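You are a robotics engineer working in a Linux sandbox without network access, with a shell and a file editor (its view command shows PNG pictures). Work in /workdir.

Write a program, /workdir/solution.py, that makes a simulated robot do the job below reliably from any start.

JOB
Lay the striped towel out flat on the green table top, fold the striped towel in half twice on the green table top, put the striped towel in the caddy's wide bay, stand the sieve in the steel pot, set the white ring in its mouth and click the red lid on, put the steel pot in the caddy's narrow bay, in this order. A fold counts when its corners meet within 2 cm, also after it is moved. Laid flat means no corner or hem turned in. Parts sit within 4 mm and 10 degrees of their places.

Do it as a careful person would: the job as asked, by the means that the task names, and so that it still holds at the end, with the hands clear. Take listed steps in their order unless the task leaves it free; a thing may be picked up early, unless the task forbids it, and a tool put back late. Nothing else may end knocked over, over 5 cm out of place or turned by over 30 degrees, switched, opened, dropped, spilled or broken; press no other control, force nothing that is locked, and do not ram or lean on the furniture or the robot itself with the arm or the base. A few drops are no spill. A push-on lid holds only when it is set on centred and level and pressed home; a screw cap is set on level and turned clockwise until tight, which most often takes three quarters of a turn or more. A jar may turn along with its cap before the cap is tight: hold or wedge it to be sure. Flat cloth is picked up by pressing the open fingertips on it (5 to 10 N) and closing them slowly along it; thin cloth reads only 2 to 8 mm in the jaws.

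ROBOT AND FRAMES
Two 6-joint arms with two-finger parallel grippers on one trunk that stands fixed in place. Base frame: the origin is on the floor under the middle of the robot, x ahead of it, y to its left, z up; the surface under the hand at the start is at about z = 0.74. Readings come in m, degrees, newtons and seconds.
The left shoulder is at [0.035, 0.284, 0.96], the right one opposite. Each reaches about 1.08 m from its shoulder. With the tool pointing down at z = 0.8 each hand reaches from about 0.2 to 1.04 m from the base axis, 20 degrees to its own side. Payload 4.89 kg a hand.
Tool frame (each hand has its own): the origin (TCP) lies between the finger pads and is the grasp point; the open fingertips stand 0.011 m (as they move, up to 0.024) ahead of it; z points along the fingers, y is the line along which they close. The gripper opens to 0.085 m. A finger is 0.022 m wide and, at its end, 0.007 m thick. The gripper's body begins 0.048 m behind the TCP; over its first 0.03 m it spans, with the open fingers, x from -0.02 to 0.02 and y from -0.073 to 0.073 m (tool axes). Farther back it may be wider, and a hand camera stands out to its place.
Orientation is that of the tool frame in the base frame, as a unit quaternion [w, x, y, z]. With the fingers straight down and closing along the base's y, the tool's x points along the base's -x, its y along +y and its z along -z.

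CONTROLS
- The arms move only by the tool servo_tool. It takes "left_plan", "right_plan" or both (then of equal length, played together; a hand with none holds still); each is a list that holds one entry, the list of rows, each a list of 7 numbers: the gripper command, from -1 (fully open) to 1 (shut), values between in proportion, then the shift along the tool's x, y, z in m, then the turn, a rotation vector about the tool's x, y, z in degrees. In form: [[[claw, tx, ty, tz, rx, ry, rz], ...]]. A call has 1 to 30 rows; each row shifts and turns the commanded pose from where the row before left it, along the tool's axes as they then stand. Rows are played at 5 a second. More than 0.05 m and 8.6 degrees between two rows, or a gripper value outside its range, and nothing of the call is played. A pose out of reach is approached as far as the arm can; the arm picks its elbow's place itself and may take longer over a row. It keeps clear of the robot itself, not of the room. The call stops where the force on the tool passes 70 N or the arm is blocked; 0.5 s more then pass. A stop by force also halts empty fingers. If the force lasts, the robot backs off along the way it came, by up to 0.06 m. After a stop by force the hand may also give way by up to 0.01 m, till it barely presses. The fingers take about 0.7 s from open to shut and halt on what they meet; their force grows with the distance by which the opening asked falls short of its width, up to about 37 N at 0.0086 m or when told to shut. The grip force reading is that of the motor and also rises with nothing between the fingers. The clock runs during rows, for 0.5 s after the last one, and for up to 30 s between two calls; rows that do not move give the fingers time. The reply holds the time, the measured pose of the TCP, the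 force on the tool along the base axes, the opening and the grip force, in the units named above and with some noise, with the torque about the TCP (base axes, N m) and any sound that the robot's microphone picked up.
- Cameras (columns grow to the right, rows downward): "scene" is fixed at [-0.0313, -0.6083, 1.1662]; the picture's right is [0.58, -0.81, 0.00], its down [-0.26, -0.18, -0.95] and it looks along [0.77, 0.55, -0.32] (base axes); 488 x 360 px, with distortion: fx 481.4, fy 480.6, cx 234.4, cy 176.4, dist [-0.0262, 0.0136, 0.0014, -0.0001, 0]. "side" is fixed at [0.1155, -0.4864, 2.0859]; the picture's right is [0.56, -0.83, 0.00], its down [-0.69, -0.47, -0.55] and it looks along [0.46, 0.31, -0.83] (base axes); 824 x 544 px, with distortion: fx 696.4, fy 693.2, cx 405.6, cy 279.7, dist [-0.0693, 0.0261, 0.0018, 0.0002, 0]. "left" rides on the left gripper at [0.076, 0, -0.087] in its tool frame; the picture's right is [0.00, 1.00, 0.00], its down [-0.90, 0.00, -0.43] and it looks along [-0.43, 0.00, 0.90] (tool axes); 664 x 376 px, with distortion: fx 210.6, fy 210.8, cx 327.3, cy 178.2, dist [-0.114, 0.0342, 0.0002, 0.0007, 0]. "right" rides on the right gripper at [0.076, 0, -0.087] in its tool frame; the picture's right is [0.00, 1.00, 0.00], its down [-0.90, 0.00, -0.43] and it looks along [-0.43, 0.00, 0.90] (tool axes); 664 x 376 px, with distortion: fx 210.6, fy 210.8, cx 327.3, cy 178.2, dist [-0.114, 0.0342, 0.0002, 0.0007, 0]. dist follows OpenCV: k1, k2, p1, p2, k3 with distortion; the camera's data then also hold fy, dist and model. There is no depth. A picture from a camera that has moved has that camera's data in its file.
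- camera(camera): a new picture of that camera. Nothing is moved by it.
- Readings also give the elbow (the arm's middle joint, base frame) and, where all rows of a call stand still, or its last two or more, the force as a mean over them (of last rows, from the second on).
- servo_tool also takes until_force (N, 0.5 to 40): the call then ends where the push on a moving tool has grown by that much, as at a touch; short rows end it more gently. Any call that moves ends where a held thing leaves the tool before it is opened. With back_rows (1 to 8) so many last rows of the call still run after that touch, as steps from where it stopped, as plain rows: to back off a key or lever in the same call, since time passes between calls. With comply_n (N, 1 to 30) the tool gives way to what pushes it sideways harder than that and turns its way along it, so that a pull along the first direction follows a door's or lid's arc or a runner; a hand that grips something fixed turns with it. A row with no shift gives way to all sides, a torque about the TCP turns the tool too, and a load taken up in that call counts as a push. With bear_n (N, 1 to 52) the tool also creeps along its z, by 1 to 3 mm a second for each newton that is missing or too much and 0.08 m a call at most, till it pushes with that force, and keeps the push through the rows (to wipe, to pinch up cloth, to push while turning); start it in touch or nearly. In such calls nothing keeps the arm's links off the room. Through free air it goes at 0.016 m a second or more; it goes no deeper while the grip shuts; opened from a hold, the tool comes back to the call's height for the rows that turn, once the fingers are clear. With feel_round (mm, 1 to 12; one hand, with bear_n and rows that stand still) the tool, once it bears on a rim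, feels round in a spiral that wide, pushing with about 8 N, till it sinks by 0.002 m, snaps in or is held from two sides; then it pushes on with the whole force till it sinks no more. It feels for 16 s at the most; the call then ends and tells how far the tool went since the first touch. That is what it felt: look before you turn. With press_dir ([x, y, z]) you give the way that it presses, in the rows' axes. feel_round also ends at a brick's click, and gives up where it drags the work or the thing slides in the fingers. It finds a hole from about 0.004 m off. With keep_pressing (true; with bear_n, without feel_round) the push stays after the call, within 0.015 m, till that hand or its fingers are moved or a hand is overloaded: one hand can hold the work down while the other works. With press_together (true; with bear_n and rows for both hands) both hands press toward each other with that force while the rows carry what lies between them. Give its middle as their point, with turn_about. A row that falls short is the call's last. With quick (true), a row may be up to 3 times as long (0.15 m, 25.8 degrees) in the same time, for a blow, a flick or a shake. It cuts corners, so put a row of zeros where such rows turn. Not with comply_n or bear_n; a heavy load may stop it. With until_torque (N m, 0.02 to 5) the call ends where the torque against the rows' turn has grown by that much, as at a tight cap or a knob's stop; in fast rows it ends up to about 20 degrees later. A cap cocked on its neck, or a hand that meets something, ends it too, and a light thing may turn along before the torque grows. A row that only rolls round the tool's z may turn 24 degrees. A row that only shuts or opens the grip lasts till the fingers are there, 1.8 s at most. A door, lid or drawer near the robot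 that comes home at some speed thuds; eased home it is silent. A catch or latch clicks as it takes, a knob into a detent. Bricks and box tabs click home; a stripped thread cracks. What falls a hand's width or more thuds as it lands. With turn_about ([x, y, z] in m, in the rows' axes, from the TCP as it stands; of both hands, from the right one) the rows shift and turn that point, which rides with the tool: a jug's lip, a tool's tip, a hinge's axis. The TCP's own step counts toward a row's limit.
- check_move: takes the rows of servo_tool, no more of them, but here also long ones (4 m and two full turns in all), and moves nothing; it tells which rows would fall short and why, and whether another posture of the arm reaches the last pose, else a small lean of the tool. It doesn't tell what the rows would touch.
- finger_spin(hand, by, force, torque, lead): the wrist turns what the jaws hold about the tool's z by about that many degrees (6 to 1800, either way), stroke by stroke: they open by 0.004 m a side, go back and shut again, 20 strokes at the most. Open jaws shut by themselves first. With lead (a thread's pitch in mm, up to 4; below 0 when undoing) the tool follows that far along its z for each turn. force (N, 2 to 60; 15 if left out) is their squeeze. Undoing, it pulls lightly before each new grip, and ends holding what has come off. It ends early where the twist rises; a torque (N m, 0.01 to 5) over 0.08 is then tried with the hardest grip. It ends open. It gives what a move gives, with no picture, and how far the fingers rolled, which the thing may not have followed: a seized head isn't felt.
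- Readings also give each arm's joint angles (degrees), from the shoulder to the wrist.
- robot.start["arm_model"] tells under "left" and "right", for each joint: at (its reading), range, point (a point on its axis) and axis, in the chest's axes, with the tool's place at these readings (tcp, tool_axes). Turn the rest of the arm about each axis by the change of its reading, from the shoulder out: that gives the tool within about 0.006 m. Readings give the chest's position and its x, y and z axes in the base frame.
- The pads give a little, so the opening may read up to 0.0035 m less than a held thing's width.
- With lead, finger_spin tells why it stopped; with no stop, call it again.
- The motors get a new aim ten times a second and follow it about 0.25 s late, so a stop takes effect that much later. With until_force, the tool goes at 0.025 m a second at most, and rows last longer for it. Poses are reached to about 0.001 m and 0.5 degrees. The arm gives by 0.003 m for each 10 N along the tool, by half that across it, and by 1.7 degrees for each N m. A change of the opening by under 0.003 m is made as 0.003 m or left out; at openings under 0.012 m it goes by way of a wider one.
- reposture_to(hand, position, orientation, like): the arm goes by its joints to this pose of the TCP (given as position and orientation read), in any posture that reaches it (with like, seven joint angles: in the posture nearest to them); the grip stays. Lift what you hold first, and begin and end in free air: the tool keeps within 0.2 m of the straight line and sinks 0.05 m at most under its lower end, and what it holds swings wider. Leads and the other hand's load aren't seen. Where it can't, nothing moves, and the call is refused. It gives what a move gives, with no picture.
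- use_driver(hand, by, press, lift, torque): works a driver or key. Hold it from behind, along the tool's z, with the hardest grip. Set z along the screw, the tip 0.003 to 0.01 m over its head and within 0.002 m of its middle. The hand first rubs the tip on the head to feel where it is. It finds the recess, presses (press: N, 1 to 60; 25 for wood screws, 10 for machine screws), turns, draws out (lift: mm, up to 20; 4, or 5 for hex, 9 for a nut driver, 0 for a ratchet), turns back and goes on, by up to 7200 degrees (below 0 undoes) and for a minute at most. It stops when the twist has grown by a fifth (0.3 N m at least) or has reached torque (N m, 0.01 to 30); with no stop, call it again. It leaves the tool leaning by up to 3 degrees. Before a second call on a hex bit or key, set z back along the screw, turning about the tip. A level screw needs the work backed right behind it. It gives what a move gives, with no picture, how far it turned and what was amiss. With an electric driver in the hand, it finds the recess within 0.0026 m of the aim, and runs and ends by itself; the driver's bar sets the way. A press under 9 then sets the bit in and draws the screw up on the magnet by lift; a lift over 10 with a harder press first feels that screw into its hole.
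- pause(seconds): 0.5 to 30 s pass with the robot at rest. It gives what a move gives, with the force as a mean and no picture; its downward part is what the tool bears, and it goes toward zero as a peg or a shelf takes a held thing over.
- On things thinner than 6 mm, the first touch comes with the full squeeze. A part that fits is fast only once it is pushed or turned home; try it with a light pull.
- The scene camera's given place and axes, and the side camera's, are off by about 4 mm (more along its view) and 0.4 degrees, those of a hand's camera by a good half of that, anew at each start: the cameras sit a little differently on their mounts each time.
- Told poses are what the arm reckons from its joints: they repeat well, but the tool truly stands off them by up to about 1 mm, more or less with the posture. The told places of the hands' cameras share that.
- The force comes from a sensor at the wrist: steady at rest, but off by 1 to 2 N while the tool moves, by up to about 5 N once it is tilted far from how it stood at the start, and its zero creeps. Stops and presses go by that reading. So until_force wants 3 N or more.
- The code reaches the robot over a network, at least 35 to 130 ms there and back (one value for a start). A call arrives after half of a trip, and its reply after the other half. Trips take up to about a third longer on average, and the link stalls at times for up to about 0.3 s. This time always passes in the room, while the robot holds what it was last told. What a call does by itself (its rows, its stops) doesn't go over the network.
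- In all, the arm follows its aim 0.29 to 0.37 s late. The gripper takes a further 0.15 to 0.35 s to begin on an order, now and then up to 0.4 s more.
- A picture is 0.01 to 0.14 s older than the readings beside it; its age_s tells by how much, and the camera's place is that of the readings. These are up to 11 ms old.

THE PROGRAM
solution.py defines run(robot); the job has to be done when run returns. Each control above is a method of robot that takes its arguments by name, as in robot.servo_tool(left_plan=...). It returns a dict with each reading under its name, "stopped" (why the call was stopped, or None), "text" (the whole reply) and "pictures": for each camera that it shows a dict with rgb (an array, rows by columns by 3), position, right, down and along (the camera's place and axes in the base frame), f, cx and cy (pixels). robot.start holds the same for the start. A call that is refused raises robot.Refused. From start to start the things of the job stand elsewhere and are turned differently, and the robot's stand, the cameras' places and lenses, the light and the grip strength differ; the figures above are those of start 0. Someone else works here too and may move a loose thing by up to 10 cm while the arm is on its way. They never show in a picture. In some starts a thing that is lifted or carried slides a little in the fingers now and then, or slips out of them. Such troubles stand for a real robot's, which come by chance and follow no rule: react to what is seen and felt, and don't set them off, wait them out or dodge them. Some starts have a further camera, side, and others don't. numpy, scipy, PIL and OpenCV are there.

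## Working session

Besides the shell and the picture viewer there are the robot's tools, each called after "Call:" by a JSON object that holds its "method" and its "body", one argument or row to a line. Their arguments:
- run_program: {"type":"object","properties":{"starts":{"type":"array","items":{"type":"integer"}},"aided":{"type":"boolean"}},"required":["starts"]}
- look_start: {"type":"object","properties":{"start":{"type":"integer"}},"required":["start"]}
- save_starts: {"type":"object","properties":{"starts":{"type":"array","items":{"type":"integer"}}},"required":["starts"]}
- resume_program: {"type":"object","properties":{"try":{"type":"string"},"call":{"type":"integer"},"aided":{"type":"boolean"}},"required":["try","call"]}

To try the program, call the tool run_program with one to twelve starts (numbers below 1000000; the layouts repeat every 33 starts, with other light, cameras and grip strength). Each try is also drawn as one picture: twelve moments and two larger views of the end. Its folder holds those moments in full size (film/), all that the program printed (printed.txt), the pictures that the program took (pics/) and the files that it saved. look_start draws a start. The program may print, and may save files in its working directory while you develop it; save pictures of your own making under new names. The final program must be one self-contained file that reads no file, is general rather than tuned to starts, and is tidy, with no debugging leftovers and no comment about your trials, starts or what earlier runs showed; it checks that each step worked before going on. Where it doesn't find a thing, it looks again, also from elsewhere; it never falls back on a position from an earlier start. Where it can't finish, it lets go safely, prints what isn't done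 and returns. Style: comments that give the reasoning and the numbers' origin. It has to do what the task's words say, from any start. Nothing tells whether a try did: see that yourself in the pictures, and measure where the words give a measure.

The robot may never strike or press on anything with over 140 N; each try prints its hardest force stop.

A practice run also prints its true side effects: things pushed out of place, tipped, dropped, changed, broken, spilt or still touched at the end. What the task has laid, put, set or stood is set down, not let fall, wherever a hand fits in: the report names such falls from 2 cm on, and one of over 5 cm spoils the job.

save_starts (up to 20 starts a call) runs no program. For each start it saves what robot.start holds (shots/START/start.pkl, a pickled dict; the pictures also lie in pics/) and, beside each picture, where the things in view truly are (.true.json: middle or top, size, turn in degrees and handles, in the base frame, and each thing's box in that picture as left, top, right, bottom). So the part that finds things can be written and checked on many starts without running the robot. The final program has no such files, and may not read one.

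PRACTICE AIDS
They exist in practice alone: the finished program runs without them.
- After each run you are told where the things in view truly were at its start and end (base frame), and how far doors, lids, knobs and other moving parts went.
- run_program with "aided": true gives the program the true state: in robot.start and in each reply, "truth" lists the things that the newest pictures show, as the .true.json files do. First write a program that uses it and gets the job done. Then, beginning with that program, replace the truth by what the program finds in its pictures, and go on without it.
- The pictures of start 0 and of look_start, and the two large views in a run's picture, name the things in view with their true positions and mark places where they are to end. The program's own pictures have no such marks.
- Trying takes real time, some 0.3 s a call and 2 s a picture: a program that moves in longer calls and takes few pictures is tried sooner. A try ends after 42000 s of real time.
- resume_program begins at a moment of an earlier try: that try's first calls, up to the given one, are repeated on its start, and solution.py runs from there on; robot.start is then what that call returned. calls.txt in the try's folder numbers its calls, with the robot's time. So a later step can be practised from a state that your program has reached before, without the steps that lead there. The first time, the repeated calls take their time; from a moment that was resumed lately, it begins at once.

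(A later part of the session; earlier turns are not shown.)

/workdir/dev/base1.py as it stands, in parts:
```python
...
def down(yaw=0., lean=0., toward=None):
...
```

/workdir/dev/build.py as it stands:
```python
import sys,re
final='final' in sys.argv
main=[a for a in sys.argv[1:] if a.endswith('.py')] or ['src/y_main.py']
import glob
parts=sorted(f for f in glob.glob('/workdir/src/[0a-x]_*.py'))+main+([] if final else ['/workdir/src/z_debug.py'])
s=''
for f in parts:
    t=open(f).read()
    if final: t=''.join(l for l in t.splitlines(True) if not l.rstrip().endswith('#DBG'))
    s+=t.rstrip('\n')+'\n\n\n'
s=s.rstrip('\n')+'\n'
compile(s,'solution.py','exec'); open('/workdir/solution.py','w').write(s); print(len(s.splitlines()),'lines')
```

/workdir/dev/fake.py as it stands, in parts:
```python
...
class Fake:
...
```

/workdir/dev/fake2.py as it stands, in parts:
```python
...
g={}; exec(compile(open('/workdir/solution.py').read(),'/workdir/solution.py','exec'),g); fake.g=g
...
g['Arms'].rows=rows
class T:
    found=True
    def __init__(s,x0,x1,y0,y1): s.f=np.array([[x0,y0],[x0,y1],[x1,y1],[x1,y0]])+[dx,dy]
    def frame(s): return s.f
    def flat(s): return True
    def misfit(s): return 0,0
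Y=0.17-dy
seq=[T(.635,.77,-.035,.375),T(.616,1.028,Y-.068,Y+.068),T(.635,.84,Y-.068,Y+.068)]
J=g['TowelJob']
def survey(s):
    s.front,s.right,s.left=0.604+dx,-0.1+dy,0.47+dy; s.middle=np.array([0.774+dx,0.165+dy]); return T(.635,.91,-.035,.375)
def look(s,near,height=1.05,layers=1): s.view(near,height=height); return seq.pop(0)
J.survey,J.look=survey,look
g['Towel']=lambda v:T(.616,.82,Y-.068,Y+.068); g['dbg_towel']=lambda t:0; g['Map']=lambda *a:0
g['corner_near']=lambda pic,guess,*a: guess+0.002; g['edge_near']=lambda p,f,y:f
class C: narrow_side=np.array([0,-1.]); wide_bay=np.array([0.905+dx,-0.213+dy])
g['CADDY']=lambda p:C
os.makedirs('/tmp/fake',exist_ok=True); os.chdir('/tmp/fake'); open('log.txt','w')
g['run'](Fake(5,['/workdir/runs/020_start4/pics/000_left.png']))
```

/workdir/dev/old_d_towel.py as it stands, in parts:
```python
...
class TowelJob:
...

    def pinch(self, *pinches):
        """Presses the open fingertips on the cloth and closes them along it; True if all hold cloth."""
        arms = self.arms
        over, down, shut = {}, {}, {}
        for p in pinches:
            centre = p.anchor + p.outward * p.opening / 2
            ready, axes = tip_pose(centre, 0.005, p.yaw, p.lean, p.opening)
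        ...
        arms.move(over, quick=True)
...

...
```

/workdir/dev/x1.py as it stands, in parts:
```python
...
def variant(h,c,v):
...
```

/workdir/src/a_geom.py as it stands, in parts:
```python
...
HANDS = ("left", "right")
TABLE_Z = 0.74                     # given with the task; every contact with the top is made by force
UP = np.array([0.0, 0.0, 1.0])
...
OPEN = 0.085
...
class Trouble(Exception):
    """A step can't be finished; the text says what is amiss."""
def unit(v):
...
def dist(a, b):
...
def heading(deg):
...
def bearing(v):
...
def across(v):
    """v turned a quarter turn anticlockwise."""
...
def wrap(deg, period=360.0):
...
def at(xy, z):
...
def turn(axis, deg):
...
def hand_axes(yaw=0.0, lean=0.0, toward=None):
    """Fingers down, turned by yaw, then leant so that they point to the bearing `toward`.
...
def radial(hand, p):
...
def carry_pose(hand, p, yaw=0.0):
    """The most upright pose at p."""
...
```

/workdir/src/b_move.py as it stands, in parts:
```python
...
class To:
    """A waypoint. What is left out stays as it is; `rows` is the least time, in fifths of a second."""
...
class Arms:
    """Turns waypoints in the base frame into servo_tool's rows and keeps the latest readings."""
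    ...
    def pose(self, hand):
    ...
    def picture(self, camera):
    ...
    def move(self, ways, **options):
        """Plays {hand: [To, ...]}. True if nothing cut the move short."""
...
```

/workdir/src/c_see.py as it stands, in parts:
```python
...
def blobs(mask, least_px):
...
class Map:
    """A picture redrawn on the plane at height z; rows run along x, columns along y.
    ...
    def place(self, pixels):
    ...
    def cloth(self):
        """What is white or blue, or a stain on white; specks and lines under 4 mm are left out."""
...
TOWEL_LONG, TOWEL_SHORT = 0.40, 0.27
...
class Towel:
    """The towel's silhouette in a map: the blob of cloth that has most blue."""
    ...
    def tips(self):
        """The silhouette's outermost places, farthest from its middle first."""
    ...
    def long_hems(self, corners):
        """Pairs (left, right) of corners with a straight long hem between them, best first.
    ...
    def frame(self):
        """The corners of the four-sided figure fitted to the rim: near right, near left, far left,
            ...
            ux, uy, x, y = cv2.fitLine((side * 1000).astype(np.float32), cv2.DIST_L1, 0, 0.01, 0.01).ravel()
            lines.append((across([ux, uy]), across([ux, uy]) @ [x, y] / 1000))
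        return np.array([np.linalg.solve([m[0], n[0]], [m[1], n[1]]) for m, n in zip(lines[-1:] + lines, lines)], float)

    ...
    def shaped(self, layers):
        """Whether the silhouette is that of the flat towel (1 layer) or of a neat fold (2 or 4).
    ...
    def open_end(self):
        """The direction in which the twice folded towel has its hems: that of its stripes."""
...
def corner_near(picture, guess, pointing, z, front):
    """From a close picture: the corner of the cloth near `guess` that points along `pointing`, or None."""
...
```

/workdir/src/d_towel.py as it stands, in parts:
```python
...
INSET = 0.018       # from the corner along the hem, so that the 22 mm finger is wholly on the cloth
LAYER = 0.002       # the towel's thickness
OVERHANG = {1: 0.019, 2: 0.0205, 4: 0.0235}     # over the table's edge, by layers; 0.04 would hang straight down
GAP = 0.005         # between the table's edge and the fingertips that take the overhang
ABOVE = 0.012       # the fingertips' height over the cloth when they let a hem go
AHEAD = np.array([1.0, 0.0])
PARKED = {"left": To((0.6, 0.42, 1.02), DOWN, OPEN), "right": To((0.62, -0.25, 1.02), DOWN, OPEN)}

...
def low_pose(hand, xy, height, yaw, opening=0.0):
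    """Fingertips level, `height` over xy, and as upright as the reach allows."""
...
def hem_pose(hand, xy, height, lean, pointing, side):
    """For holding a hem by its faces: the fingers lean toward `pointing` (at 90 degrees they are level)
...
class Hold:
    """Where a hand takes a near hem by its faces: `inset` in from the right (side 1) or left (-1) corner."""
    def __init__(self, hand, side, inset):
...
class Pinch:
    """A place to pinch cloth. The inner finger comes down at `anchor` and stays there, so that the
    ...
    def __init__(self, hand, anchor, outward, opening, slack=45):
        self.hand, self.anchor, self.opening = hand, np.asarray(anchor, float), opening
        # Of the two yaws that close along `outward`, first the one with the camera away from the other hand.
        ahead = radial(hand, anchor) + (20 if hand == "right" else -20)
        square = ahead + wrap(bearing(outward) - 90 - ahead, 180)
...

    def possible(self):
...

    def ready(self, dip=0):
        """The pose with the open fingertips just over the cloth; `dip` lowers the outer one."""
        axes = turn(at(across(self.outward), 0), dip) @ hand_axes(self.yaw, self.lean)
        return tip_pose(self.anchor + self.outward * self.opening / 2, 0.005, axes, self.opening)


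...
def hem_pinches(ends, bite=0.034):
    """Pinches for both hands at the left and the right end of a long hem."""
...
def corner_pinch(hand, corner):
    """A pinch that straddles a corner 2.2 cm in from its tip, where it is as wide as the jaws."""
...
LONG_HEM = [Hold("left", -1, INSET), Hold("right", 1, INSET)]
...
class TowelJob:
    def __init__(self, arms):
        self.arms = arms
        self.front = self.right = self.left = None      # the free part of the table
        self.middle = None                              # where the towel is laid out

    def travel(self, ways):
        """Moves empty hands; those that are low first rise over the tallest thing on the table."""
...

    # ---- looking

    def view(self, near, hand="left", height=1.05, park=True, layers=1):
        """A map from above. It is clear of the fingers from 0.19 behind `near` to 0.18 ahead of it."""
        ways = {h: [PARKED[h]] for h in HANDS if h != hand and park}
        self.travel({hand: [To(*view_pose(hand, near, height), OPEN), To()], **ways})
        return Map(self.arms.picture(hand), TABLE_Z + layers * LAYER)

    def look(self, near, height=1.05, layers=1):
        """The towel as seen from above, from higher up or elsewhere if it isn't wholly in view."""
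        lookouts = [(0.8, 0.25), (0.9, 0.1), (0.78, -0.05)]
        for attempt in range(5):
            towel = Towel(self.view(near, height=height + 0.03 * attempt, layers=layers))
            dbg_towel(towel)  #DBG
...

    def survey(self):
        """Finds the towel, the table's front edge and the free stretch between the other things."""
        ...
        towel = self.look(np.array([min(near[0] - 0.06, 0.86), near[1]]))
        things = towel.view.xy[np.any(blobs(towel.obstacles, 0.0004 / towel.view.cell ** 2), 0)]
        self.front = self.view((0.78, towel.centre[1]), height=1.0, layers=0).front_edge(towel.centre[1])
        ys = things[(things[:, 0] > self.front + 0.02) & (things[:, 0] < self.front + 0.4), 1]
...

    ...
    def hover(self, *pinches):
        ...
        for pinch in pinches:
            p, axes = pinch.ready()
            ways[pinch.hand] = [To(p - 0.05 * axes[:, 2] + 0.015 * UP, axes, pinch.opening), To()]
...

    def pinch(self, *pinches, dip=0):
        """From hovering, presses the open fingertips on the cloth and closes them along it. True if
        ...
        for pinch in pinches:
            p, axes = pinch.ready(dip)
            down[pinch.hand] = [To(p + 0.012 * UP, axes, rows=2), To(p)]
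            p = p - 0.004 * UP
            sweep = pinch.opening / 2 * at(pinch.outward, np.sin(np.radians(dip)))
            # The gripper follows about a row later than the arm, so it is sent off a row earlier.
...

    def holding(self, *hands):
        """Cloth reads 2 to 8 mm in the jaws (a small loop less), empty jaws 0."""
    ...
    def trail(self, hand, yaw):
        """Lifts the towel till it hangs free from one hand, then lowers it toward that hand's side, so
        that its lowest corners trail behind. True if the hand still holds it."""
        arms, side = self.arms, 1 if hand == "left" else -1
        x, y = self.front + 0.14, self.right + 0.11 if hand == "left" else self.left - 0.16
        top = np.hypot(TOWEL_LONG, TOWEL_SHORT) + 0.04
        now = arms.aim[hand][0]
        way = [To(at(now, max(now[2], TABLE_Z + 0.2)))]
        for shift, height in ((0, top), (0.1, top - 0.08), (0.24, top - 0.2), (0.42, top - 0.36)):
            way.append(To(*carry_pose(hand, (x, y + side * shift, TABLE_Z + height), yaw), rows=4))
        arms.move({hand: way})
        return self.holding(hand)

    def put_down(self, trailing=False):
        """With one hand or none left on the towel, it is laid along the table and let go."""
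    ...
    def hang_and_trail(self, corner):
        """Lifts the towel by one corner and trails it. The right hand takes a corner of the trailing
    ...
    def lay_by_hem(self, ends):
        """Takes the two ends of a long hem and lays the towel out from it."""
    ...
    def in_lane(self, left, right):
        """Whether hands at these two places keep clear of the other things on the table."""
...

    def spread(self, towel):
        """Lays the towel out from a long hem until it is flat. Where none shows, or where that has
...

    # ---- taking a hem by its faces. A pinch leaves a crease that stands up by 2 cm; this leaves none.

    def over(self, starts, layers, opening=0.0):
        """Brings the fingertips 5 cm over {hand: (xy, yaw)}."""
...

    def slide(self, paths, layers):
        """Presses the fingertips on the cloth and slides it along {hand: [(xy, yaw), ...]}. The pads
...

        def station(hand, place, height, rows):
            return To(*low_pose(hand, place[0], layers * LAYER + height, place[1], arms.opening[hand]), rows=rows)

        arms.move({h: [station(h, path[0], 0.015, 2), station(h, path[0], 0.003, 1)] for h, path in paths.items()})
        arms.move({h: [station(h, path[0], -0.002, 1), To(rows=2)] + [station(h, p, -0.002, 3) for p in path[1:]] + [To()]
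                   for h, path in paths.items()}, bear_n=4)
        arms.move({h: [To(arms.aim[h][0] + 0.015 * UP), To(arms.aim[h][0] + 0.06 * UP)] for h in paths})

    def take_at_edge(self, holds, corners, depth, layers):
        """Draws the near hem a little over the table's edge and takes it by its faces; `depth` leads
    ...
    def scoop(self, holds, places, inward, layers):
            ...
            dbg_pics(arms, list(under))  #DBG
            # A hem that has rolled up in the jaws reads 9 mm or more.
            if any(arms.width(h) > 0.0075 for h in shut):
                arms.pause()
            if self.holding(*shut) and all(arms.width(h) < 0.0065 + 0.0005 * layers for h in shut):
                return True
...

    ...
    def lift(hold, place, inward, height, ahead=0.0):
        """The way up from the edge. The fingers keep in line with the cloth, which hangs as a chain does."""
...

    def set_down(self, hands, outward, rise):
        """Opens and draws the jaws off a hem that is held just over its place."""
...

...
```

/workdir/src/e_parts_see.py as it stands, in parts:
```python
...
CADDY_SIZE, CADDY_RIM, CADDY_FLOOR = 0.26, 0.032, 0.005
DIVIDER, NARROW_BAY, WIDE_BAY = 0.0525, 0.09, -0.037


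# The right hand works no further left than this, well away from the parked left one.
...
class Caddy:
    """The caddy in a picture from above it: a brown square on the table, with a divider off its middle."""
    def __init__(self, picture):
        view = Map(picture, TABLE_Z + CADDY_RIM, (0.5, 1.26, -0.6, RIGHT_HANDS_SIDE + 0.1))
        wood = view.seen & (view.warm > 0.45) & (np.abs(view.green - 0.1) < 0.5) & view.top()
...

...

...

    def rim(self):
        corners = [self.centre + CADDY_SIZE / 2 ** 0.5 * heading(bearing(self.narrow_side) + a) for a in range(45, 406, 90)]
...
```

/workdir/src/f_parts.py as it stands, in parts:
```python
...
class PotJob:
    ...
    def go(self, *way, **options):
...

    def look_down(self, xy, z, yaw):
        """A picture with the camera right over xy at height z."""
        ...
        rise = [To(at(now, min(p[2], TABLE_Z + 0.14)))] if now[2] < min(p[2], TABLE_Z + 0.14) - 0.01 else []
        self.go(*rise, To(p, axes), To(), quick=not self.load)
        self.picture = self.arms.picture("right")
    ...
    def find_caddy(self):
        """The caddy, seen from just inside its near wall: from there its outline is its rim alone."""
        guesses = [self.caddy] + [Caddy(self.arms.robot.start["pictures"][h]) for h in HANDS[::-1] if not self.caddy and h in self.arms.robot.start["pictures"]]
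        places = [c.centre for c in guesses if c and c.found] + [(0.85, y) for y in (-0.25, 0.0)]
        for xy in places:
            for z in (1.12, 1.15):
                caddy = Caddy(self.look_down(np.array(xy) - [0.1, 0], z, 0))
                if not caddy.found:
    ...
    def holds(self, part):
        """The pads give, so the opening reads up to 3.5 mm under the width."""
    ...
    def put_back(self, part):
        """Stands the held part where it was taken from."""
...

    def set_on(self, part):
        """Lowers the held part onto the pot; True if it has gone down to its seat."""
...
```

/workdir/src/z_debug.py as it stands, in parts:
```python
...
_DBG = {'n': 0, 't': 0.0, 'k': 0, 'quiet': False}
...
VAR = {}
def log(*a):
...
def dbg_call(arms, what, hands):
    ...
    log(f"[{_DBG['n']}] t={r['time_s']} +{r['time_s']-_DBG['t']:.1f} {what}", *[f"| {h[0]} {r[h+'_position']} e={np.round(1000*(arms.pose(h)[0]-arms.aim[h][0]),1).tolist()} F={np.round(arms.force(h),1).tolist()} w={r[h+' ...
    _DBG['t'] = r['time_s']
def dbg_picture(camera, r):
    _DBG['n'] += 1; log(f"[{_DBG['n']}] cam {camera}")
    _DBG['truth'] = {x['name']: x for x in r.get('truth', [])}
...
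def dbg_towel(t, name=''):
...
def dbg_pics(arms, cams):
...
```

```bash
cd /workdir && python3 - <<'EOF'
p='src/d_towel.py'; s=open(p).read()
def rep(a,b,n=1):
    global s
    assert s.count(a)>=1,a
    assert n!=1 or s.count(a)==1,('dup',a)
    s=s.replace(a,b)
def between(a,b,new):
    global s
    i=s.index(a); j=s.index(b,i) if b else len(s)
    s=s[:i]+new+s[j:]

rep('''LAYER = 0.002       # the towel's thickness
''','''LAYER = 0.002       # the towel's thickness
PRESSED = 0.0007    # and what is left of that under a fingertip or in the jaws
''')
rep('''        self.hand, self.anchor, self.opening = hand, np.asarray(anchor, float), opening
''','''        self.hand, self.anchor, self.opening = hand, np.asarray(anchor, float), opening
        self.level = 0.0        # of what the cloth lies on, over the table
''')
rep("self.opening / 2, 0.005, axes, self.opening)","self.opening / 2, self.level + 0.005, axes, self.opening)")
rep('''    def ready(self, dip=0):
        """The pose with the open fingertips just over the cloth; `dip` lowers the outer one."""
        axes = turn(at(across(self.outward), 0), dip) @ hand_axes(self.yaw, self.lean)
''','''    def ready(self):
        """The pose with the open fingertips just over the cloth."""
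        axes = hand_axes(self.yaw, self.lean)
''')
rep("def pinch(self, *pinches, dip=0):","def pinch(self, *pinches):")
rep("pinch.ready(dip)","pinch.ready()")
rep("at(pinch.outward, np.sin(np.radians(dip)))","at(pinch.outward, 0)")
rep('''    def __init__(self, arms):
        self.arms = arms
        self.front =''','''    def __init__(self, arms, find_caddy):
        self.arms, self.find_caddy = arms, find_caddy
        self.front =''')
rep('''lookouts = [(0.8, 0.25), (0.9, 0.1), (0.78, -0.05)]''','''lookouts = [(0.8, 0.25), (0.85, -0.15), (0.9, 0.1)]''')
between("    def spread(self, towel):","    # ---- taking a hem by its faces",'''    def fetch(self, towel):
        """Brings the towel back from the caddy or from among the parts. It is pinched where it is
        widest, at a height that is found by touch, and lifted straight up until it hangs free."""
        arms = self.arms
        depth = cv2.distanceTransform(towel.mask.astype(np.uint8), cv2.DIST_L2, 3)
        widest = towel.view.xy[depth > 0.9 * depth.max()]
        centre = widest[np.linalg.norm(widest - towel.centre, axis=1).argmin()]
        pinch = Pinch("right", centre - 0.022 * AHEAD, AHEAD, 0.044, slack=90)
        if not pinch.possible():
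            raise Trouble("the towel lies out of reach")
        pinch.level = 0.03
        self.travel({"left": [PARKED["left"]]})
        self.hover(pinch)
        p = pinch.ready()[0]
        arms.move({"right": [To(p + 0.04 * UP), To(p - 0.04 * UP)]}, until_force=3)
        pinch.level += arms.pose("right")[0][2] - p[2] + 0.005
        log('fetch', centre, pinch.level)  #DBG
        if self.pinch(pinch):
            arms.move({"right": [To(*carry_pose("right", at(arms.aim["right"][0], TABLE_Z + 0.48), pinch.yaw))]})
            self.put_down()

    def start_afresh(self, towel):
        """Hangs the towel by a corner and lays it down again; gives it as it then lies."""
        corners = [c for c in towel.corners() + towel.tips()
                   if c.xy[0] > self.front + 0.02 and c.xy[1] > self.right and corner_pinch("left", c).possible()]
        if corners:
            log('hang', corners[0].xy, corners[0].score)  #DBG
            self.hang_and_trail(corners[0])
        else:
            self.fetch(towel)
        return self.look(self.middle)

    def laid_out(self, towel):
        """Whether the towel is flat, with a long hem to the table's edge and clear of the other things."""
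        near_right, near_left = towel.frame()[:2]
        return towel.shaped(1) and near_left[1] - near_right[1] > 0.95 * TOWEL_LONG and self.in_lane(near_left, near_right)

    def spread(self, towel):
        """Lays the towel out from a long hem until it is flat. Where none shows, or where that has
        stopped helping, it is hung by a corner and laid out afresh."""
        patience = 4
        for _ in range(30):
            if self.laid_out(towel):
                return towel
            before = towel.area
            hems = [e for e in towel.long_hems(towel.corners()) if all(p.possible() for p in hem_pinches(e))]
            if hems and patience > 0:
                self.lay_by_hem(hems[0])
                towel = self.look(self.middle)
                patience -= 1 if towel.area > min(before + 0.008, 0.88 * TOWEL_LONG * TOWEL_SHORT) else 2
            else:
                towel, patience = self.start_afresh(towel), 4
        raise Trouble("the towel doesn't lie flat")

''')
between("        def station(hand, place, height, rows):\n            return To(*low_pose(hand, place[0]","        arms.move({h: [To(arms.aim[h][0] + 0.015 * UP), To(",'''        def station(hand, place, height, rows):
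            return To(*low_pose(hand, place[0], layers * PRESSED + height, place[1], arms.opening[hand]), rows=rows)

        # bear_n creeps slowly, so the rows themselves go as deep as the arm gives under its 5 N.
        arms.move({h: [station(h, path[0], 0.02, 2), station(h, path[0], 0.005, 2)] for h, path in paths.items()})
        arms.move({h: [station(h, path[0], -0.001, 1), To(rows=2)] + [station(h, p, -0.001, 3) for p in path[1:]] + [To()]
                   for h, path in paths.items()}, bear_n=5)
''')
rep('''            # A hem that has rolled up in the jaws reads 9 mm or more.
''','''            # A hem that has rolled up in the jaws reads 9 mm or more; too little means a layer is missing.
''')
rep("all(arms.width(h) < 0.0065 + 0.0005 * layers for h in shut)","all(0.0004 + layers * PRESSED < arms.width(h) < 0.0065 + 0.0005 * layers for h in shut)")
between("    def set_down(self, hands, outward, rise):",None,'''    def set_down(self, hands, way):
        """Opens and draws the jaws off a hem that is held just over its place. The lower finger lays it over."""
        arms, way = self.arms, 0.028 * unit(way)
        arms.move({h: [To(opening=0.02), To(), To(arms.aim[h][0] + way, rows=4), To(arms.aim[h][0] + way + 0.05 * UP, rows=2)]
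                   for h in hands})

    # ---- folding

    def fold_over(self, towel, holds, layers, beyond):
        """Folds the near end of the towel onto its far end, and `beyond` past it."""
        arms, level = self.arms, TABLE_Z + layers * LAYER
        near_right, near_left, far_left, far_right = towel.frame()
        depth = (far_left + far_right - near_left - near_right) / 2
        inward, half = unit(depth), dist(depth, 0) / 2
        places = self.take_at_edge(holds, [near_right if k.side > 0 else near_left for k in holds], depth, layers)
        if not places:
            return
        inward = AHEAD if len(holds) > 1 else inward
        along, hands = across(inward), [k.hand for k in holds]
        bite = OVERHANG[layers] - GAP
        free = half - bite

        def station(k, xy, height, lean, rows):
            return To(*hem_pose(k.hand, xy, 2 * layers * LAYER + height, lean, inward, k.side), rows=rows)

        ways = {}
        for k, p in zip(holds, places):
            # Lifting the hem by half the length draws the far end in, so the crease comes 3 cm from the edge.
            crease = p + (0.03 + GAP) * inward
            ways[k.hand] = self.lift(k, p, inward, 1.08 * half) + [
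                station(k, crease + 0.25 * free * inward, 0.93 * free, -5, 3),
                station(k, crease + 0.55 * free * inward, 0.68 * free, -20, 3),
                station(k, crease + (free - 0.04) * inward, 0.055, -30, 3), To()]
        if not (arms.move(ways) and self.holding(*hands)):
            return self.put_down()
        # The lower corners are in view now, and each hand goes by its own.
        ways = {}
        for k, p in zip(holds, places):
            guess = p + (0.03 + GAP + half) * inward - k.side * k.inset * along
            corner = corner_near(arms.picture(k.hand), guess, inward - k.side * along, level, self.front)
            # The curve that the cloth hangs in when it is let go puts the hem 2 mm further.
            end = (guess if corner is None else corner) + k.side * k.inset * along + (beyond - bite - 0.002) * inward
            ways[k.hand] = [station(k, end - 0.01 * inward, ABOVE + 0.02, -30, 3), station(k, end, ABOVE, -30, 3), To()]
            log('release', k.hand, end, np.degrees(np.arcsin(ways[k.hand][1].axes[0, 2])))  #DBG
        arms.move(ways)
        dbg_pics(arms, hands)  #DBG
        self.set_down(hands, at(inward, 0))
        dbg_pics(arms, hands)  #DBG

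    def fold(self, towel, holds, layers, beyond=0.0):
        """Gives the towel after a fold, which is tried again as long as it leaves the towel as it was."""
        for _ in range(3):
            self.fold_over(towel, holds, layers, beyond)
            towel = self.look(np.array([self.front + 0.135, towel.centre[1]]), 1.02 if layers == 1 else 0.98, 2 * layers)
            if not (self.laid_out(towel) if layers == 1 else self.end_on(towel)):
                break
        return towel

    @staticmethod
    def end_on(towel):
        """Whether the towel is folded once and points at the table's edge."""
        near_right, _, _, far_right = towel.frame()
        return towel.shaped(2) and far_right[0] - near_right[0] > 0.92 * TOWEL_LONG

    def turn_strip(self, towel):
        """Turns the once folded towel under both hands, so that its right end comes to the table's edge."""
        near_right, near_left, far_left, far_right = towel.frame()
        length = (near_left + far_left - near_right - far_right) / 2
        start, span = (near_right + far_right) / 2 + 0.045 * unit(length), dist(length, 0) - 0.08
        # The left arm has to pass the right wrist. In the arm model that leaves 6 cm at least if the
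        # strip ends at this y, 8 degrees askew, and each hand presses 2.2 cm to its own side.
        y, askew, aside = np.clip(0.17, self.right + 0.1, self.left - 0.15), 8, 0.022
        paths = {"left": [], "right": []}
        for part in np.linspace(0, 1, 6):
            angle = bearing(length) + part * (askew - bearing(length))
            along = heading(angle)
            # The end's near corner slides along just behind the edge.
            x = self.front + 0.01 + along @ [0.045, TOWEL_SHORT / 4]
            xy = start + [min(1, 2 * part), part] * (np.array([x, y]) - start)
            paths["right"].append((xy - aside * across(along), angle))
            paths["left"].append((xy + span * along + aside * across(along), angle))
        self.over({h: path[0] for h, path in paths.items()}, 2, 0.05)
        self.slide(paths, 2)
        return self.look(np.array([self.front + 0.22, y + 0.02]), 1.13, 2)

    # ---- putting away

    def turn_packet(self, towel):
        """Turns the folded towel under the right hand's open fingertips until its hems face the table's
        edge. Carried by its crease, its layers would fan out and come down up to 15 mm apart."""
        for _ in range(3):
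            # The wrist has most room for half a turn clockwise.
            by = wrap(270 - bearing(towel.open_end())) - 90
            goal = np.array([self.front + 0.035 + TOWEL_LONG / 4, np.clip(towel.centre[1], self.right + 0.16, self.left - 0.16)])
            if not towel.shaped(4) or (abs(by) < 5 and dist(goal, towel.centre) < 0.03):
                break
            last = -90 if by < -45 else 90
            yaws = np.linspace(last - by, last, 2 + int(abs(by)) // 50)
            path = [(towel.centre, yaws[0])] + [(goal, yaw) for yaw in yaws[1:]]
            self.over({"right": path[0]}, 4, 0.07)
            self.slide({"right": path}, 4)
            towel = self.look(goal, 0.98, 4, "right")
            log('TURNED2', by)  #DBG
        return towel

    def carry_to(self, towel, caddy):
        """Lays the folded towel in the wide bay, crease first. False if it wasn't lifted."""
        arms = self.arms
        near_right, near_left, far_left, far_right = towel.frame()
        depth = (far_left + far_right - near_left - near_right) / 2
        inward, length, width = unit(depth), dist(depth, 0), dist(near_left + far_left, near_right + far_right) / 2
        # As near to the four corners, which are on the left, as it can be held and still hang straight.
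        aside = 0.012
        hold = Hold("right", 1, width / 2 + aside)
        places = self.take_at_edge([hold], [near_right], depth, 4)
        if not places:
            return False
        along = across(caddy.narrow_side)
        along = along * np.sign(along[0])
        hang = length - OVERHANG[4] + GAP
        # The crease is drawn back by about 1 cm as the rest comes down.
        landing = caddy.wide_bay + (length / 2 + 0.008) * along + aside * across(along)

        def station(back, height, lean, rows):
            return To(*hem_pose("right", landing - back * along, height, lean, along, 1), rows=rows)

        # The crease is carried 9 cm high, over the tallest of the parts.
        way = self.lift(hold, places[0], inward, hang + 0.02, ahead=0.1)
        way.append(To(*hem_pose("right", places[0] + 0.14 * inward, hang + 0.09, 5, inward, 1), rows=3))
        way += [station(0, hang + 0.09, 5, 14), To(rows=2)]
        if arms.move({"right": way}) and self.holding("right"):
            dbg_pics(arms, ["right"])  #DBG
            arms.move({"right": [station(0, hang + 0.015, 5, 4), station(0.035, hang - 0.01, 10, 4), station(0.08, hang - 0.05, 15, 3),
                                 station(hang - 0.06, 0.07, 25, 3), station(hang - 0.012, CADDY_FLOOR + 3 * LAYER + ABOVE, 30, 4), To()]})
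            dbg_pics(arms, ["right"])  #DBG
            # The way back is upward, as the bay's wall is close behind.
            self.set_down(["right"], at(-along, 1))
            dbg_pics(arms, ["right"])  #DBG
        else:
            self.put_down()
        return True

    def stow(self, towel):
        """Gives the towel as it lies after it has been put in the wide bay, and whether it is neatly inside."""
        self.travel({"left": [PARKED["left"]]})
        for _ in range(3):
            caddy = self.find_caddy()
            towel = self.turn_packet(towel)
            if not towel.shaped(4) or self.carry_to(towel, caddy):
                break
            towel = self.look(towel.centre, 0.98, 4, "right")
        caddy = self.find_caddy()
        towel = Towel(Map(caddy.picture, TABLE_Z + CADDY_FLOOR + 4 * LAYER))
        dbg_towel(towel)  #DBG
        if towel.found and caddy.holds(towel.rim):
            return towel, towel.shaped(4)
        return self.look(self.middle), False

    # ---- the whole

    def do(self):
        """Whenever a check fails, the towel is shaken out and begun again."""
        towel = self.survey()
        for attempt in range(5):
            towel = self.spread(self.start_afresh(towel) if attempt else towel)
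            log('FLAT')  #DBG
            towel = self.fold(towel, LONG_HEM, 1)
            log('FOLD1')  #DBG
            if not towel.shaped(2):
                continue
            towel = self.turn_strip(towel)
            log('TURNED')  #DBG
            if not self.end_on(towel):
                continue
            # One hand holds the end near its middle. Laying the folded towel in the bay bends it, which
            # takes its upper half back by 10 mm; half of that is given in advance.
            towel = self.fold(towel, [Hold("left", 1, 0.06)], 2, beyond=0.007)
            log('FOLD2')  #DBG
            if not towel.shaped(4):
                continue
            towel, neat = self.stow(towel)
            log('STOWED', neat)  #DBG
            neat = neat and not (attempt == 0 and VAR.get('redo'))  #DBG
            if neat:
                return
        raise Trouble("the towel's corners don't meet")
''')
rep('''    def look(self, near, height=1.05, layers=1):''','''    def look(self, near, height=1.05, layers=1, hand="left"):''')
rep('''self.view(near, height=height + 0.03 * attempt, layers=layers))''','''self.view(near, hand, height + 0.03 * attempt, layers=layers))''')
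open(p,'w').write(s)

p='src/e_parts_see.py'; s=open(p).read()
rep('''        view = Map(picture, TABLE_Z + CADDY_RIM, (0.5''','''        self.picture = picture
        view = Map(picture, TABLE_Z + CADDY_RIM, (0.5''')
rep('''    def rim(self):''','''    def holds(self, places):
        """Whether all these places are within the wide bay's walls."""
        offsets = (places - self.wide_bay) @ np.array([across(self.narrow_side), self.narrow_side]).T
        return bool((np.abs(offsets) < np.array(WIDE_BAY_SIZE) / 2 + 0.004).all())

    def rim(self):''')
rep('''DIVIDER, NARROW_BAY, WIDE_BAY = 0.0525, 0.09, -0.037

''','''DIVIDER, NARROW_BAY, WIDE_BAY = 0.0525, 0.09, -0.037
WIDE_BAY_SIZE = (0.248, 0.174)
''')
open(p,'w').write(s)
EOF
cat > src/y_main.py <<'EOF'
# ----------------------------------------------------------------------------------------------
# The job
# ----------------------------------------------------------------------------------------------

def run(robot):
    VAR.update(variant())  #DBG
    arms = Arms(robot)
    pot = PotJob(arms)
    towel = TowelJob(arms, pot.find_caddy)
    steps = [("folding the towel and putting it in the wide bay", towel.do, towel.put_down),
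             ("putting the pot together", pot.assemble, pot.let_go),
             ("putting the pot in the narrow bay", pot.stow, pot.let_go)]
    for done, (_, step, let_go) in enumerate(steps):
        try:
            step()
        except (Trouble, robot.Refused) as trouble:
            print(f"Stopped, as {trouble}. Not done:", "; ".join(name for name, *_ in steps[done:]))
            log('TROUBLE', trouble)  #DBG
            let_go()
            break
    else:
        print("The job is done.")
        log('DONE')  #DBG
    towel.travel({hand: [PARKED[hand]] for hand in HANDS})
EOF
python3 - <<'EOF'
p='/workdir/src/f_parts.py'; s=open(p).read()
s=s.replace('''    def set_on(self, part):''','''    def let_go(self):
        if self.load:
            self.put_back(self.load)

    def set_on(self, part):''')
s=s.replace('''        guesses = [self.caddy] + [Caddy(self.arms.robot.start["pictures"][h]) for h in HANDS[::-1] if not self.caddy and h in self.arms.robot.start["pictures"]]
        places = [c.centre for c in guesses if c and c.found]''','''        guesses = [self.caddy] if self.caddy else [Caddy(self.arms.robot.start["pictures"][h]) for h in HANDS[::-1]]
        places = [c.centre for c in guesses if c.found]''')
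open(p,'w').write(s)
open('/workdir/src/z_debug.py','a').write('''def variant():
    import fcntl
    try:
        with open('/tmp/ctr','r+') as f:
            fcntl.flock(f,fcntl.LOCK_EX); v=int(f.read()); f.seek(0); f.write(str(v+1))
        out=_json.load(open('/tmp/var.json')); out=out[v%len(out)]
    except Exception: out={}
    log(out); return out
''')
EOF
python3 dev/build.py; cat dev/fake.py
```

```text
1780 lines
# dry run: a stub robot that plays rows kinematically and returns canned pictures (catches crashes only)
import sys; sys.path.insert(0,'dev')
from util import *
from scipy.spatial.transform import Rotation
def check(h,p,A,t,w):
    if not g['reaches'](h,p,A,0.009): print('REACH',t,h,p)
    al=g['heading'](g['arm_heading'](h,p-0.242*A[:,2])); ax=g['at'](g['across'](al),0); d=g['unit'](np.cross(A[:,2],ax))
    q6=np.degrees(np.arctan2(d@A[:,1],-d@A[:,0])); q5=np.degrees(np.arccos(A[:,2]@ax))
    if abs(q6)>160 or not 25<q5<155: print('WRIST',t,h,p,round(q6),round(q5))
    for name,pt,m in (('cam',(0.076,0,-0.087),0.04),('link',(0,0.068,-0.07),0.01),('link',(0,-0.068,-0.07),0.01)):
        x=p+A@pt
        if x[0]>0.6-m and x[2]<0.74+m: print('LOW',name,t,h,x)
class Fake:
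    class Refused(Exception): pass
    def __init__(s,start,pics):
        s.start=pickle.load(open(f'/workdir/shots/{start}/start.pkl','rb')); s.r=dict(s.start); s.pics=list(pics)
    def servo_tool(s,**k):
        r=dict(s.r); 
        for h in('left','right'):
            if h+'_plan' in k:
                p=np.array(r[h+'_position']); q=r[h+'_orientation']; R=Rotation.from_quat([*q[1:],q[0]]); m=3 if k.get('quick') else 1
                assert 1<=len(k[h+'_plan'][0])<=30
                for row in k[h+'_plan'][0]:
                    assert np.linalg.norm(row[1:4])<=0.05*m and np.linalg.norm(row[4:])<=8.6*m and abs(row[0])<=1
                    p=p+R.apply(row[1:4]); R=R*Rotation.from_rotvec(row[4:],degrees=True); check(h,p,R.as_matrix(),r['time_s'],(1-row[0])*0.0425)
                q=R.as_quat(); r[h+'_position']=p.round(4).tolist(); r[h+'_orientation']=[q[3],*q[:3]]; r[h+'_gripper_width']=max(0.003,round((1-row[0])*0.0425,4)); n=len(k[h+'_plan'][0])
        r['time_s']=round(r['time_s']+0.2*n+0.5,1); s.r=r; return r
    def pause(s,seconds): return s.r
    def camera(s,camera):
        f=s.pics.pop(0) if len(s.pics)>1 else s.pics[0]
        return dict(s.r,pictures={camera:loadpic(f)})
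if __name__=='__main__':
    g={}; exec(compile(open('/workdir/solution.py').read(),'/workdir/solution.py','exec'),g)
    pics=[os.path.abspath(f) for f in sys.argv[2:]]
    os.makedirs('/tmp/fake',exist_ok=True); os.chdir('/tmp/fake'); open('log.txt','w')
    g['corner_near']=lambda pic,guess,*a: guess+0.002
    g['run'](Fake(int(sys.argv[1]),pics))
```

```bash
cd /workdir && python3 - <<'EOF'
def edit(p,*pairs):
    s=open(p).read()
    for a,b in pairs:
        assert s.count(a)==1,(s.count(a),a)
        s=s.replace(a,b)
    open(p,'w').write(s)
edit('src/d_towel.py',
('''    def look(self, near, height=1.05, layers=1, hand="left"):
        """The towel as seen from above, from higher up or elsewhere if it isn't wholly in view."""
''','''    def look(self, near, height=1.05, layers=1, right_up_to=0.0):
        """The towel as seen from above, from higher up or elsewhere if it isn't wholly in view.
        The right hand looks up to the given y, the left one beyond it."""
'''),
('''            towel = Towel(self.view(near, hand, height''','''            hand = "right" if near[1] < right_up_to else "left"
            towel = Towel(self.view(near, hand, height'''),
('''towel = self.look(goal, 0.98, 4, "right")''','''towel = self.look(goal, 0.98, 4, right_up_to=0.24)'''),
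('''towel = self.look(towel.centre, 0.98, 4, "right")''','''towel = self.look(towel.centre, 0.98, 4, right_up_to=0.24)'''),
('''            caddy = self.find_caddy()
            towel = self.turn_packet(towel)
            if not towel.shaped(4) or self.carry_to(towel, caddy):
                break
''','''            towel = self.turn_packet(towel)
            if not towel.shaped(4):
                return towel, False
            self.travel({"left": [PARKED["left"]]})
            if self.carry_to(towel, self.find_caddy()):
                break
'''),
('''        self.travel({"left": [PARKED["left"]]})
        for _ in range(3):
            towel = self.turn''','''        for _ in range(3):
            towel = self.turn'''),
('''            self.over({"right": path[0]}, 4, 0.07)
''','''            self.travel({"left": [PARKED["left"]]})
            self.over({"right": path[0]}, 4, 0.07)
'''),
('''        pinch = Pinch("right", centre - 0.022 * AHEAD, AHEAD, 0.044, slack=90)
''','''        side = across(heading(radial("right", centre)))
        pinch = Pinch("right", centre - 0.022 * side, side, 0.044)
'''),
('''        things = towel.view.xy[np.any(blobs(towel.obstacles, 0.0004 / towel.view.cell ** 2), 0)]
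''','''        things = towel.view.xy[sum(blobs(towel.obstacles, 0.0004 / towel.view.cell ** 2), np.zeros_like(towel.mask))]
'''),
('''        ways = {h: [PARKED[h]] for h in HANDS if h != hand and park}
''','''        ways = {h: [PARKED[h]] for h in HANDS if h != hand and park}
'''),
('''    def view(self, near,''','''    def park(self, *hands):
        away = [h for h in hands if dist(self.arms.aim[h][0], PARKED[h].p) > 0.01 or self.arms.opening[h] < OPEN]
        if away:
            self.travel({h: [PARKED[h]] for h in away})

    # ---- looking

    def view(self, near,'''),
('''    # ---- looking

    def park(''','''    def park('''),
)
s=open('src/d_towel.py').read().replace('self.travel({"left": [PARKED["left"]]})','self.park("left")'); open('src/d_towel.py','w').write(s)
edit('src/y_main.py',('towel.travel({hand: [PARKED[hand]] for hand in HANDS})','towel.park(*HANDS)'))
edit('src/c_see.py',('''            lines.append((across([ux, uy]),''','''            if abs(u @ [ux, uy]) < 0.8:
                return box
            lines.append((across([ux, uy]),'''))
edit('src/f_parts.py',
('def look_down(self, xy, z, yaw):','def look_down(self, xy, z, yaw, opening=None):'),
('self.go(*rise, To(p, axes), To(), quick','self.go(*rise, To(p, axes, opening), To(), quick'),
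('np.array(xy) - [0.1, 0], z, 0))','np.array(xy) - [0.1, 0], z, 0, OPEN))'))
s=open('dev/fake2.py').read()
s=s[:s.index('class T:')]+'''class T:
    found=True; whole=True
    def __init__(s,x0,x1,y0,y1,n,end=1):
        s.f=np.array([[x0,y0],[x0,y1],[x1,y1],[x1,y0]])+[dx,dy]; s.n=n; s.end=end; s.centre=s.f.mean(0); s.rim=s.f; s.area=.1
        s.mask=np.zeros((9,9),bool); s.mask[2:7,2:7]=1
        class V: xy=s.centre+np.zeros((9,9,2))
        s.view=V
    def frame(s): return s.f
    def shaped(s,n): return n==s.n
    def open_end(s): return np.array([s.end,0.1])
    def corners(s): return []
    def tips(s): return []
Y=0.17-dy
one=[T(.635,.77,-.035,.375,2),T(.616,1.028,Y-.068,Y+.068,2),T(.635,.84,Y-.068,Y+.068,4),T(.635,.84,Y-.068,Y+.068,4,-1)]
one[-1].open_end=lambda:np.array([-1,0.])
seq=one+[T(.635,.91,-.035,.375,1)]+one
J=g['TowelJob']
def survey(s):
    s.front,s.right,s.left=0.604+dx,-0.1+dy,0.47+dy; s.middle=np.array([0.774+dx,0.165+dy]); return T(.635,.91,-.035,.375,1)
def look(s,near,height=1.05,layers=1,right_up_to=0): s.view(near,'right' if near[1]<right_up_to else 'left',height); return seq.pop(0)
J.survey,J.look=survey,look
g['Towel']=lambda v:T(.8,1.01,-.28,-.14,4); g['dbg_towel']=lambda t:0; g['Map']=lambda *a:0
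g['corner_near']=lambda pic,guess,*a: guess+0.002; g['edge_near']=lambda p,f,y:f
class C:
    narrow_side=np.array([0,-1.]); wide_bay=np.array([0.905+dx,-0.213+dy]); picture=0; centre=wide_bay-[0,.037]; found=whole=True
    def __init__(s,p): pass
    def holds(s,p): return True
g['Caddy']=C; g['variant']=lambda:{'redo':1}
g['PotJob'].assemble=g['PotJob'].stow=lambda s:0
g['PRESSED']=0.0006
os.makedirs('/tmp/fake',exist_ok=True); os.chdir('/tmp/fake'); open('log.txt','w')
g['run'](Fake(5,['/workdir/runs/020_start4/pics/000_left.png']))
'''
open('dev/fake2.py','w').write(s)
EOF
python3 dev/build.py; for a in "0 0" "0 0.1" "0.05 0"; do echo "-- $a"; python3 dev/fake2.py $a 2>&1 | tail -12 | cut -c1-200; done; grep -v "^\[" /tmp/fake/log.txt | head -40
```

```text
1792 lines
-- 0 0
Stopped, as the caddy wasn't found. Not done: folding the towel and putting it in the wide bay; putting the pot together; putting the pot in the narrow bay
-- 0 0.1
Stopped, as the caddy wasn't found. Not done: folding the towel and putting it in the wide bay; putting the pot together; putting the pot in the narrow bay
-- 0.05 0
CLOSE 26.3 0.065 ('w1', 'hand') {'left': array([1.034 , 0.2366, 0.7636]), 'right': array([0.721 , 0.1482, 0.761 ])}
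CLOSE 30.6 0.065 ('w1', 'hand') {'left': array([1.0346, 0.2367, 0.8238]), 'right': array([0.721 , 0.1482, 0.821 ])}
CLOSE 31.7 0.065 ('w1', 'hand') {'left': array([0.8478, 0.1974, 1.129 ]), 'right': array([ 0.62, -0.25,  1.02])}
Stopped, as the caddy wasn't found. Not done: folding the towel and putting it in the wide bay; putting the pot together; putting the pot in the narrow bay
FLAT
edge [0.654, 0.654] [[0.649, 0.359], [0.649, -0.015]] 0.0
   lean left 66
   lean right 90
release left [0.8075, 0.361] -30.0
release right [0.8075, -0.013] -13.0
FOLD1
TURNED
edge [0.654] [[0.649, 0.164]] 0.0
   lean left 80
release left [0.8815, 0.166] -10.0
FOLD2
TURNED2 -185.7106
TROUBLE the caddy wasn't found
```

```bash
cd /workdir && python3 - <<'EOF'
s=open('dev/fake2.py').read()
s=s.replace("g['PRESSED']","g['PotJob'].find_caddy=lambda s:(s.look_down(C.centre-[.1,0],1.12,0,0.085),C(0))[1]\ng['PRESSED']")
open('dev/fake2.py','w').write(s)
EOF
for a in "0 0" "0 0.1" "0.05 0"; do echo "-- $a"; python3 dev/fake2.py $a 2>&1 | tail -22 | cut -c1-200; done; grep -v "^\[" /tmp/fake/log.txt | tail -n +14 | head -20
```

```text
-- 0 0
The job is done.
-- 0 0.1
JOINT 110.3 right [0.744  0.3712 1.2316] None
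JOINT 110.3 right [0.744  0.3692 1.2299] None
CLOSE 110.3 0.025 ('hand', 'cam') {'left': array([0.6 , 0.42, 1.02]), 'right': array([ 0.744 , -0.01  ,  0.9026])}
REACH 110.3 right [0.7685 0.3314 1.2585]
REACH 110.3 right [0.767  0.3361 1.2589]
REACH 110.3 right [0.7656 0.3407 1.2592]
REACH 110.3 right [0.7642 0.3453 1.2596]
REACH 110.3 right [0.7627 0.3499 1.26  ]
REACH 110.3 right [0.7613 0.3545 1.2603]
REACH 110.3 right [0.7598 0.3592 1.2607]
REACH 110.3 right [0.7584 0.3638 1.2611]
REACH 110.3 right [0.757  0.3684 1.2614]
REACH 110.3 right [0.744  0.41   1.2647]
REACH 110.3 right [0.744  0.3957 1.2533]
REACH 110.3 right [0.744  0.3814 1.2418]
REACH 110.3 right [0.744  0.3794 1.2402]
REACH 110.3 right [0.744  0.3773 1.2386]
REACH 110.3 right [0.744  0.3753 1.2369]
REACH 110.3 right [0.744  0.3733 1.2353]
REACH 110.3 right [0.744  0.3712 1.2337]
REACH 116.8 right [0.744  0.3692 1.2321]
The job is done.
-- 0.05 0
CLOSE 26.3 0.065 ('w1', 'hand') {'left': array([1.034 , 0.2366, 0.7636]), 'right': array([0.721 , 0.1482, 0.761 ])}
CLOSE 30.6 0.065 ('w1', 'hand') {'left': array([1.0346, 0.2367, 0.8238]), 'right': array([0.721 , 0.1482, 0.821 ])}
CLOSE 31.7 0.065 ('w1', 'hand') {'left': array([0.8478, 0.1974, 1.129 ]), 'right': array([ 0.62, -0.25,  1.02])}
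CLOSE 149.1 0.065 ('w1', 'hand') {'left': array([1.034 , 0.2366, 0.7636]), 'right': array([0.721 , 0.1482, 0.761 ])}
CLOSE 153.4 0.065 ('w1', 'hand') {'left': array([1.0346, 0.2367, 0.8238]), 'right': array([0.721 , 0.1482, 0.821 ])}
CLOSE 154.5 0.065 ('w1', 'hand') {'left': array([0.8478, 0.1974, 1.129 ]), 'right': array([ 0.62, -0.25,  1.02])}
The job is done.
edge [0.654] [[0.649, 0.184]] 0.0
   lean right 90
STOWED True
fetch [0.955, -0.21] -0.0036
FLAT
edge [0.654, 0.654] [[0.649, 0.359], [0.649, -0.015]] 0.0
   lean left 66
   lean right 90
release left [0.8075, 0.361] -30.0
release right [0.8075, -0.013] -13.0
FOLD1
TURNED
edge [0.654] [[0.649, 0.164]] 0.0
   lean left 80
release left [0.8815, 0.166] -10.0
FOLD2
TURNED2 -185.7106
edge [0.654] [[0.649, 0.184]] 0.0
   lean right 90
STOWED True
```

```bash
cd /workdir && cat >> dev/util.py <<'EOF'
def edit(p,*pairs):
    s=open(p).read()
    for a,b in pairs:
        assert s.count(a)==1,(s.count(a),a)
        s=s.replace(a,b)
    open(p,'w').write(s)
EOF
python3 - <<'EOF'
import sys; sys.path.insert(0,'dev'); from util import edit
edit('src/d_towel.py',
('''then lowers it toward that hand's side, so
        that its lowest corners trail behind. True if the hand still holds it."""
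        arms, side = self.arms, 1 if hand == "left" else -1
        x, y = self.front + 0.14, self.right + 0.11 if hand == "left" else self.left - 0.16
''','''then lowers it toward the left, so that
        its lowest corners trail behind. True if the hand still holds it."""
        arms, x, y = self.arms, self.front + 0.14, self.right + 0.11
        length = 0.42 if hand == "left" else max(0, RIGHT_HANDS_REACH - y)
'''),
('''        for shift, height in ((0, top), (0.1, top - 0.08), (0.24, top - 0.2), (0.42, top - 0.36)):
            way.append(To(*carry_pose(hand, (x, y + side * shift, TABLE_Z + height), yaw), rows=4))
''','''        for part, height in ((0, top), (0.24, top - 0.08), (0.57, top - 0.2), (1, top - 0.36)):
            way.append(To(*carry_pose(hand, (x, y + part * length, TABLE_Z + height), yaw), rows=4))
'''),
('''AHEAD = np.array([1.0, 0.0])
''','''RIGHT_HANDS_REACH = 0.24    # the y up to which the right arm keeps 7 cm from the parked left one
AHEAD = np.array([1.0, 0.0])
'''))
s=open('src/d_towel.py').read().replace('right_up_to=0.24','right_up_to=RIGHT_HANDS_REACH'); open('src/d_towel.py','w').write(s)
EOF
python3 dev/build.py; for a in "0 0" "0 0.05" "0 0.1" "0.05 0"; do echo "-- $a"; python3 dev/fake2.py $a 2>&1 | tail -22 | cut -c1-200; done
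```

```text
1793 lines
-- 0 0
The job is done.
-- 0 0.05
The job is done.
-- 0 0.1
The job is done.
-- 0.05 0
CLOSE 26.3 0.065 ('w1', 'hand') {'left': array([1.034 , 0.2366, 0.7636]), 'right': array([0.721 , 0.1482, 0.761 ])}
CLOSE 30.6 0.065 ('w1', 'hand') {'left': array([1.0346, 0.2367, 0.8238]), 'right': array([0.721 , 0.1482, 0.821 ])}
CLOSE 31.7 0.065 ('w1', 'hand') {'left': array([0.8478, 0.1974, 1.129 ]), 'right': array([ 0.62, -0.25,  1.02])}
CLOSE 147.0 0.065 ('w1', 'hand') {'left': array([1.034 , 0.2366, 0.7636]), 'right': array([0.721 , 0.1482, 0.761 ])}
CLOSE 151.3 0.065 ('w1', 'hand') {'left': array([1.0346, 0.2367, 0.8238]), 'right': array([0.721 , 0.1482, 0.821 ])}
CLOSE 152.4 0.065 ('w1', 'hand') {'left': array([0.8478, 0.1974, 1.129 ]), 'right': array([ 0.62, -0.25,  1.02])}
The job is done.
```

```bash
cd /workdir && python3 - <<'EOF'
import sys; sys.path.insert(0,'dev'); from util import edit
edit('src/z_debug.py',("    _DBG['t'] = r['time_s']\n","    _DBG['t'] = r['time_s']\n    if r['time_s'] > VAR.get('limit', 1e9): VAR['limit'] = 1e9; raise Trouble('dev time limit')\n"))
EOF
echo '[{"limit":800},{"limit":800},{"limit":800},{"limit":800,"redo":1}]' > /tmp/var.json; python3 dev/build.py; echo 0 > /tmp/ctr
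```

```text
1794 lines
```

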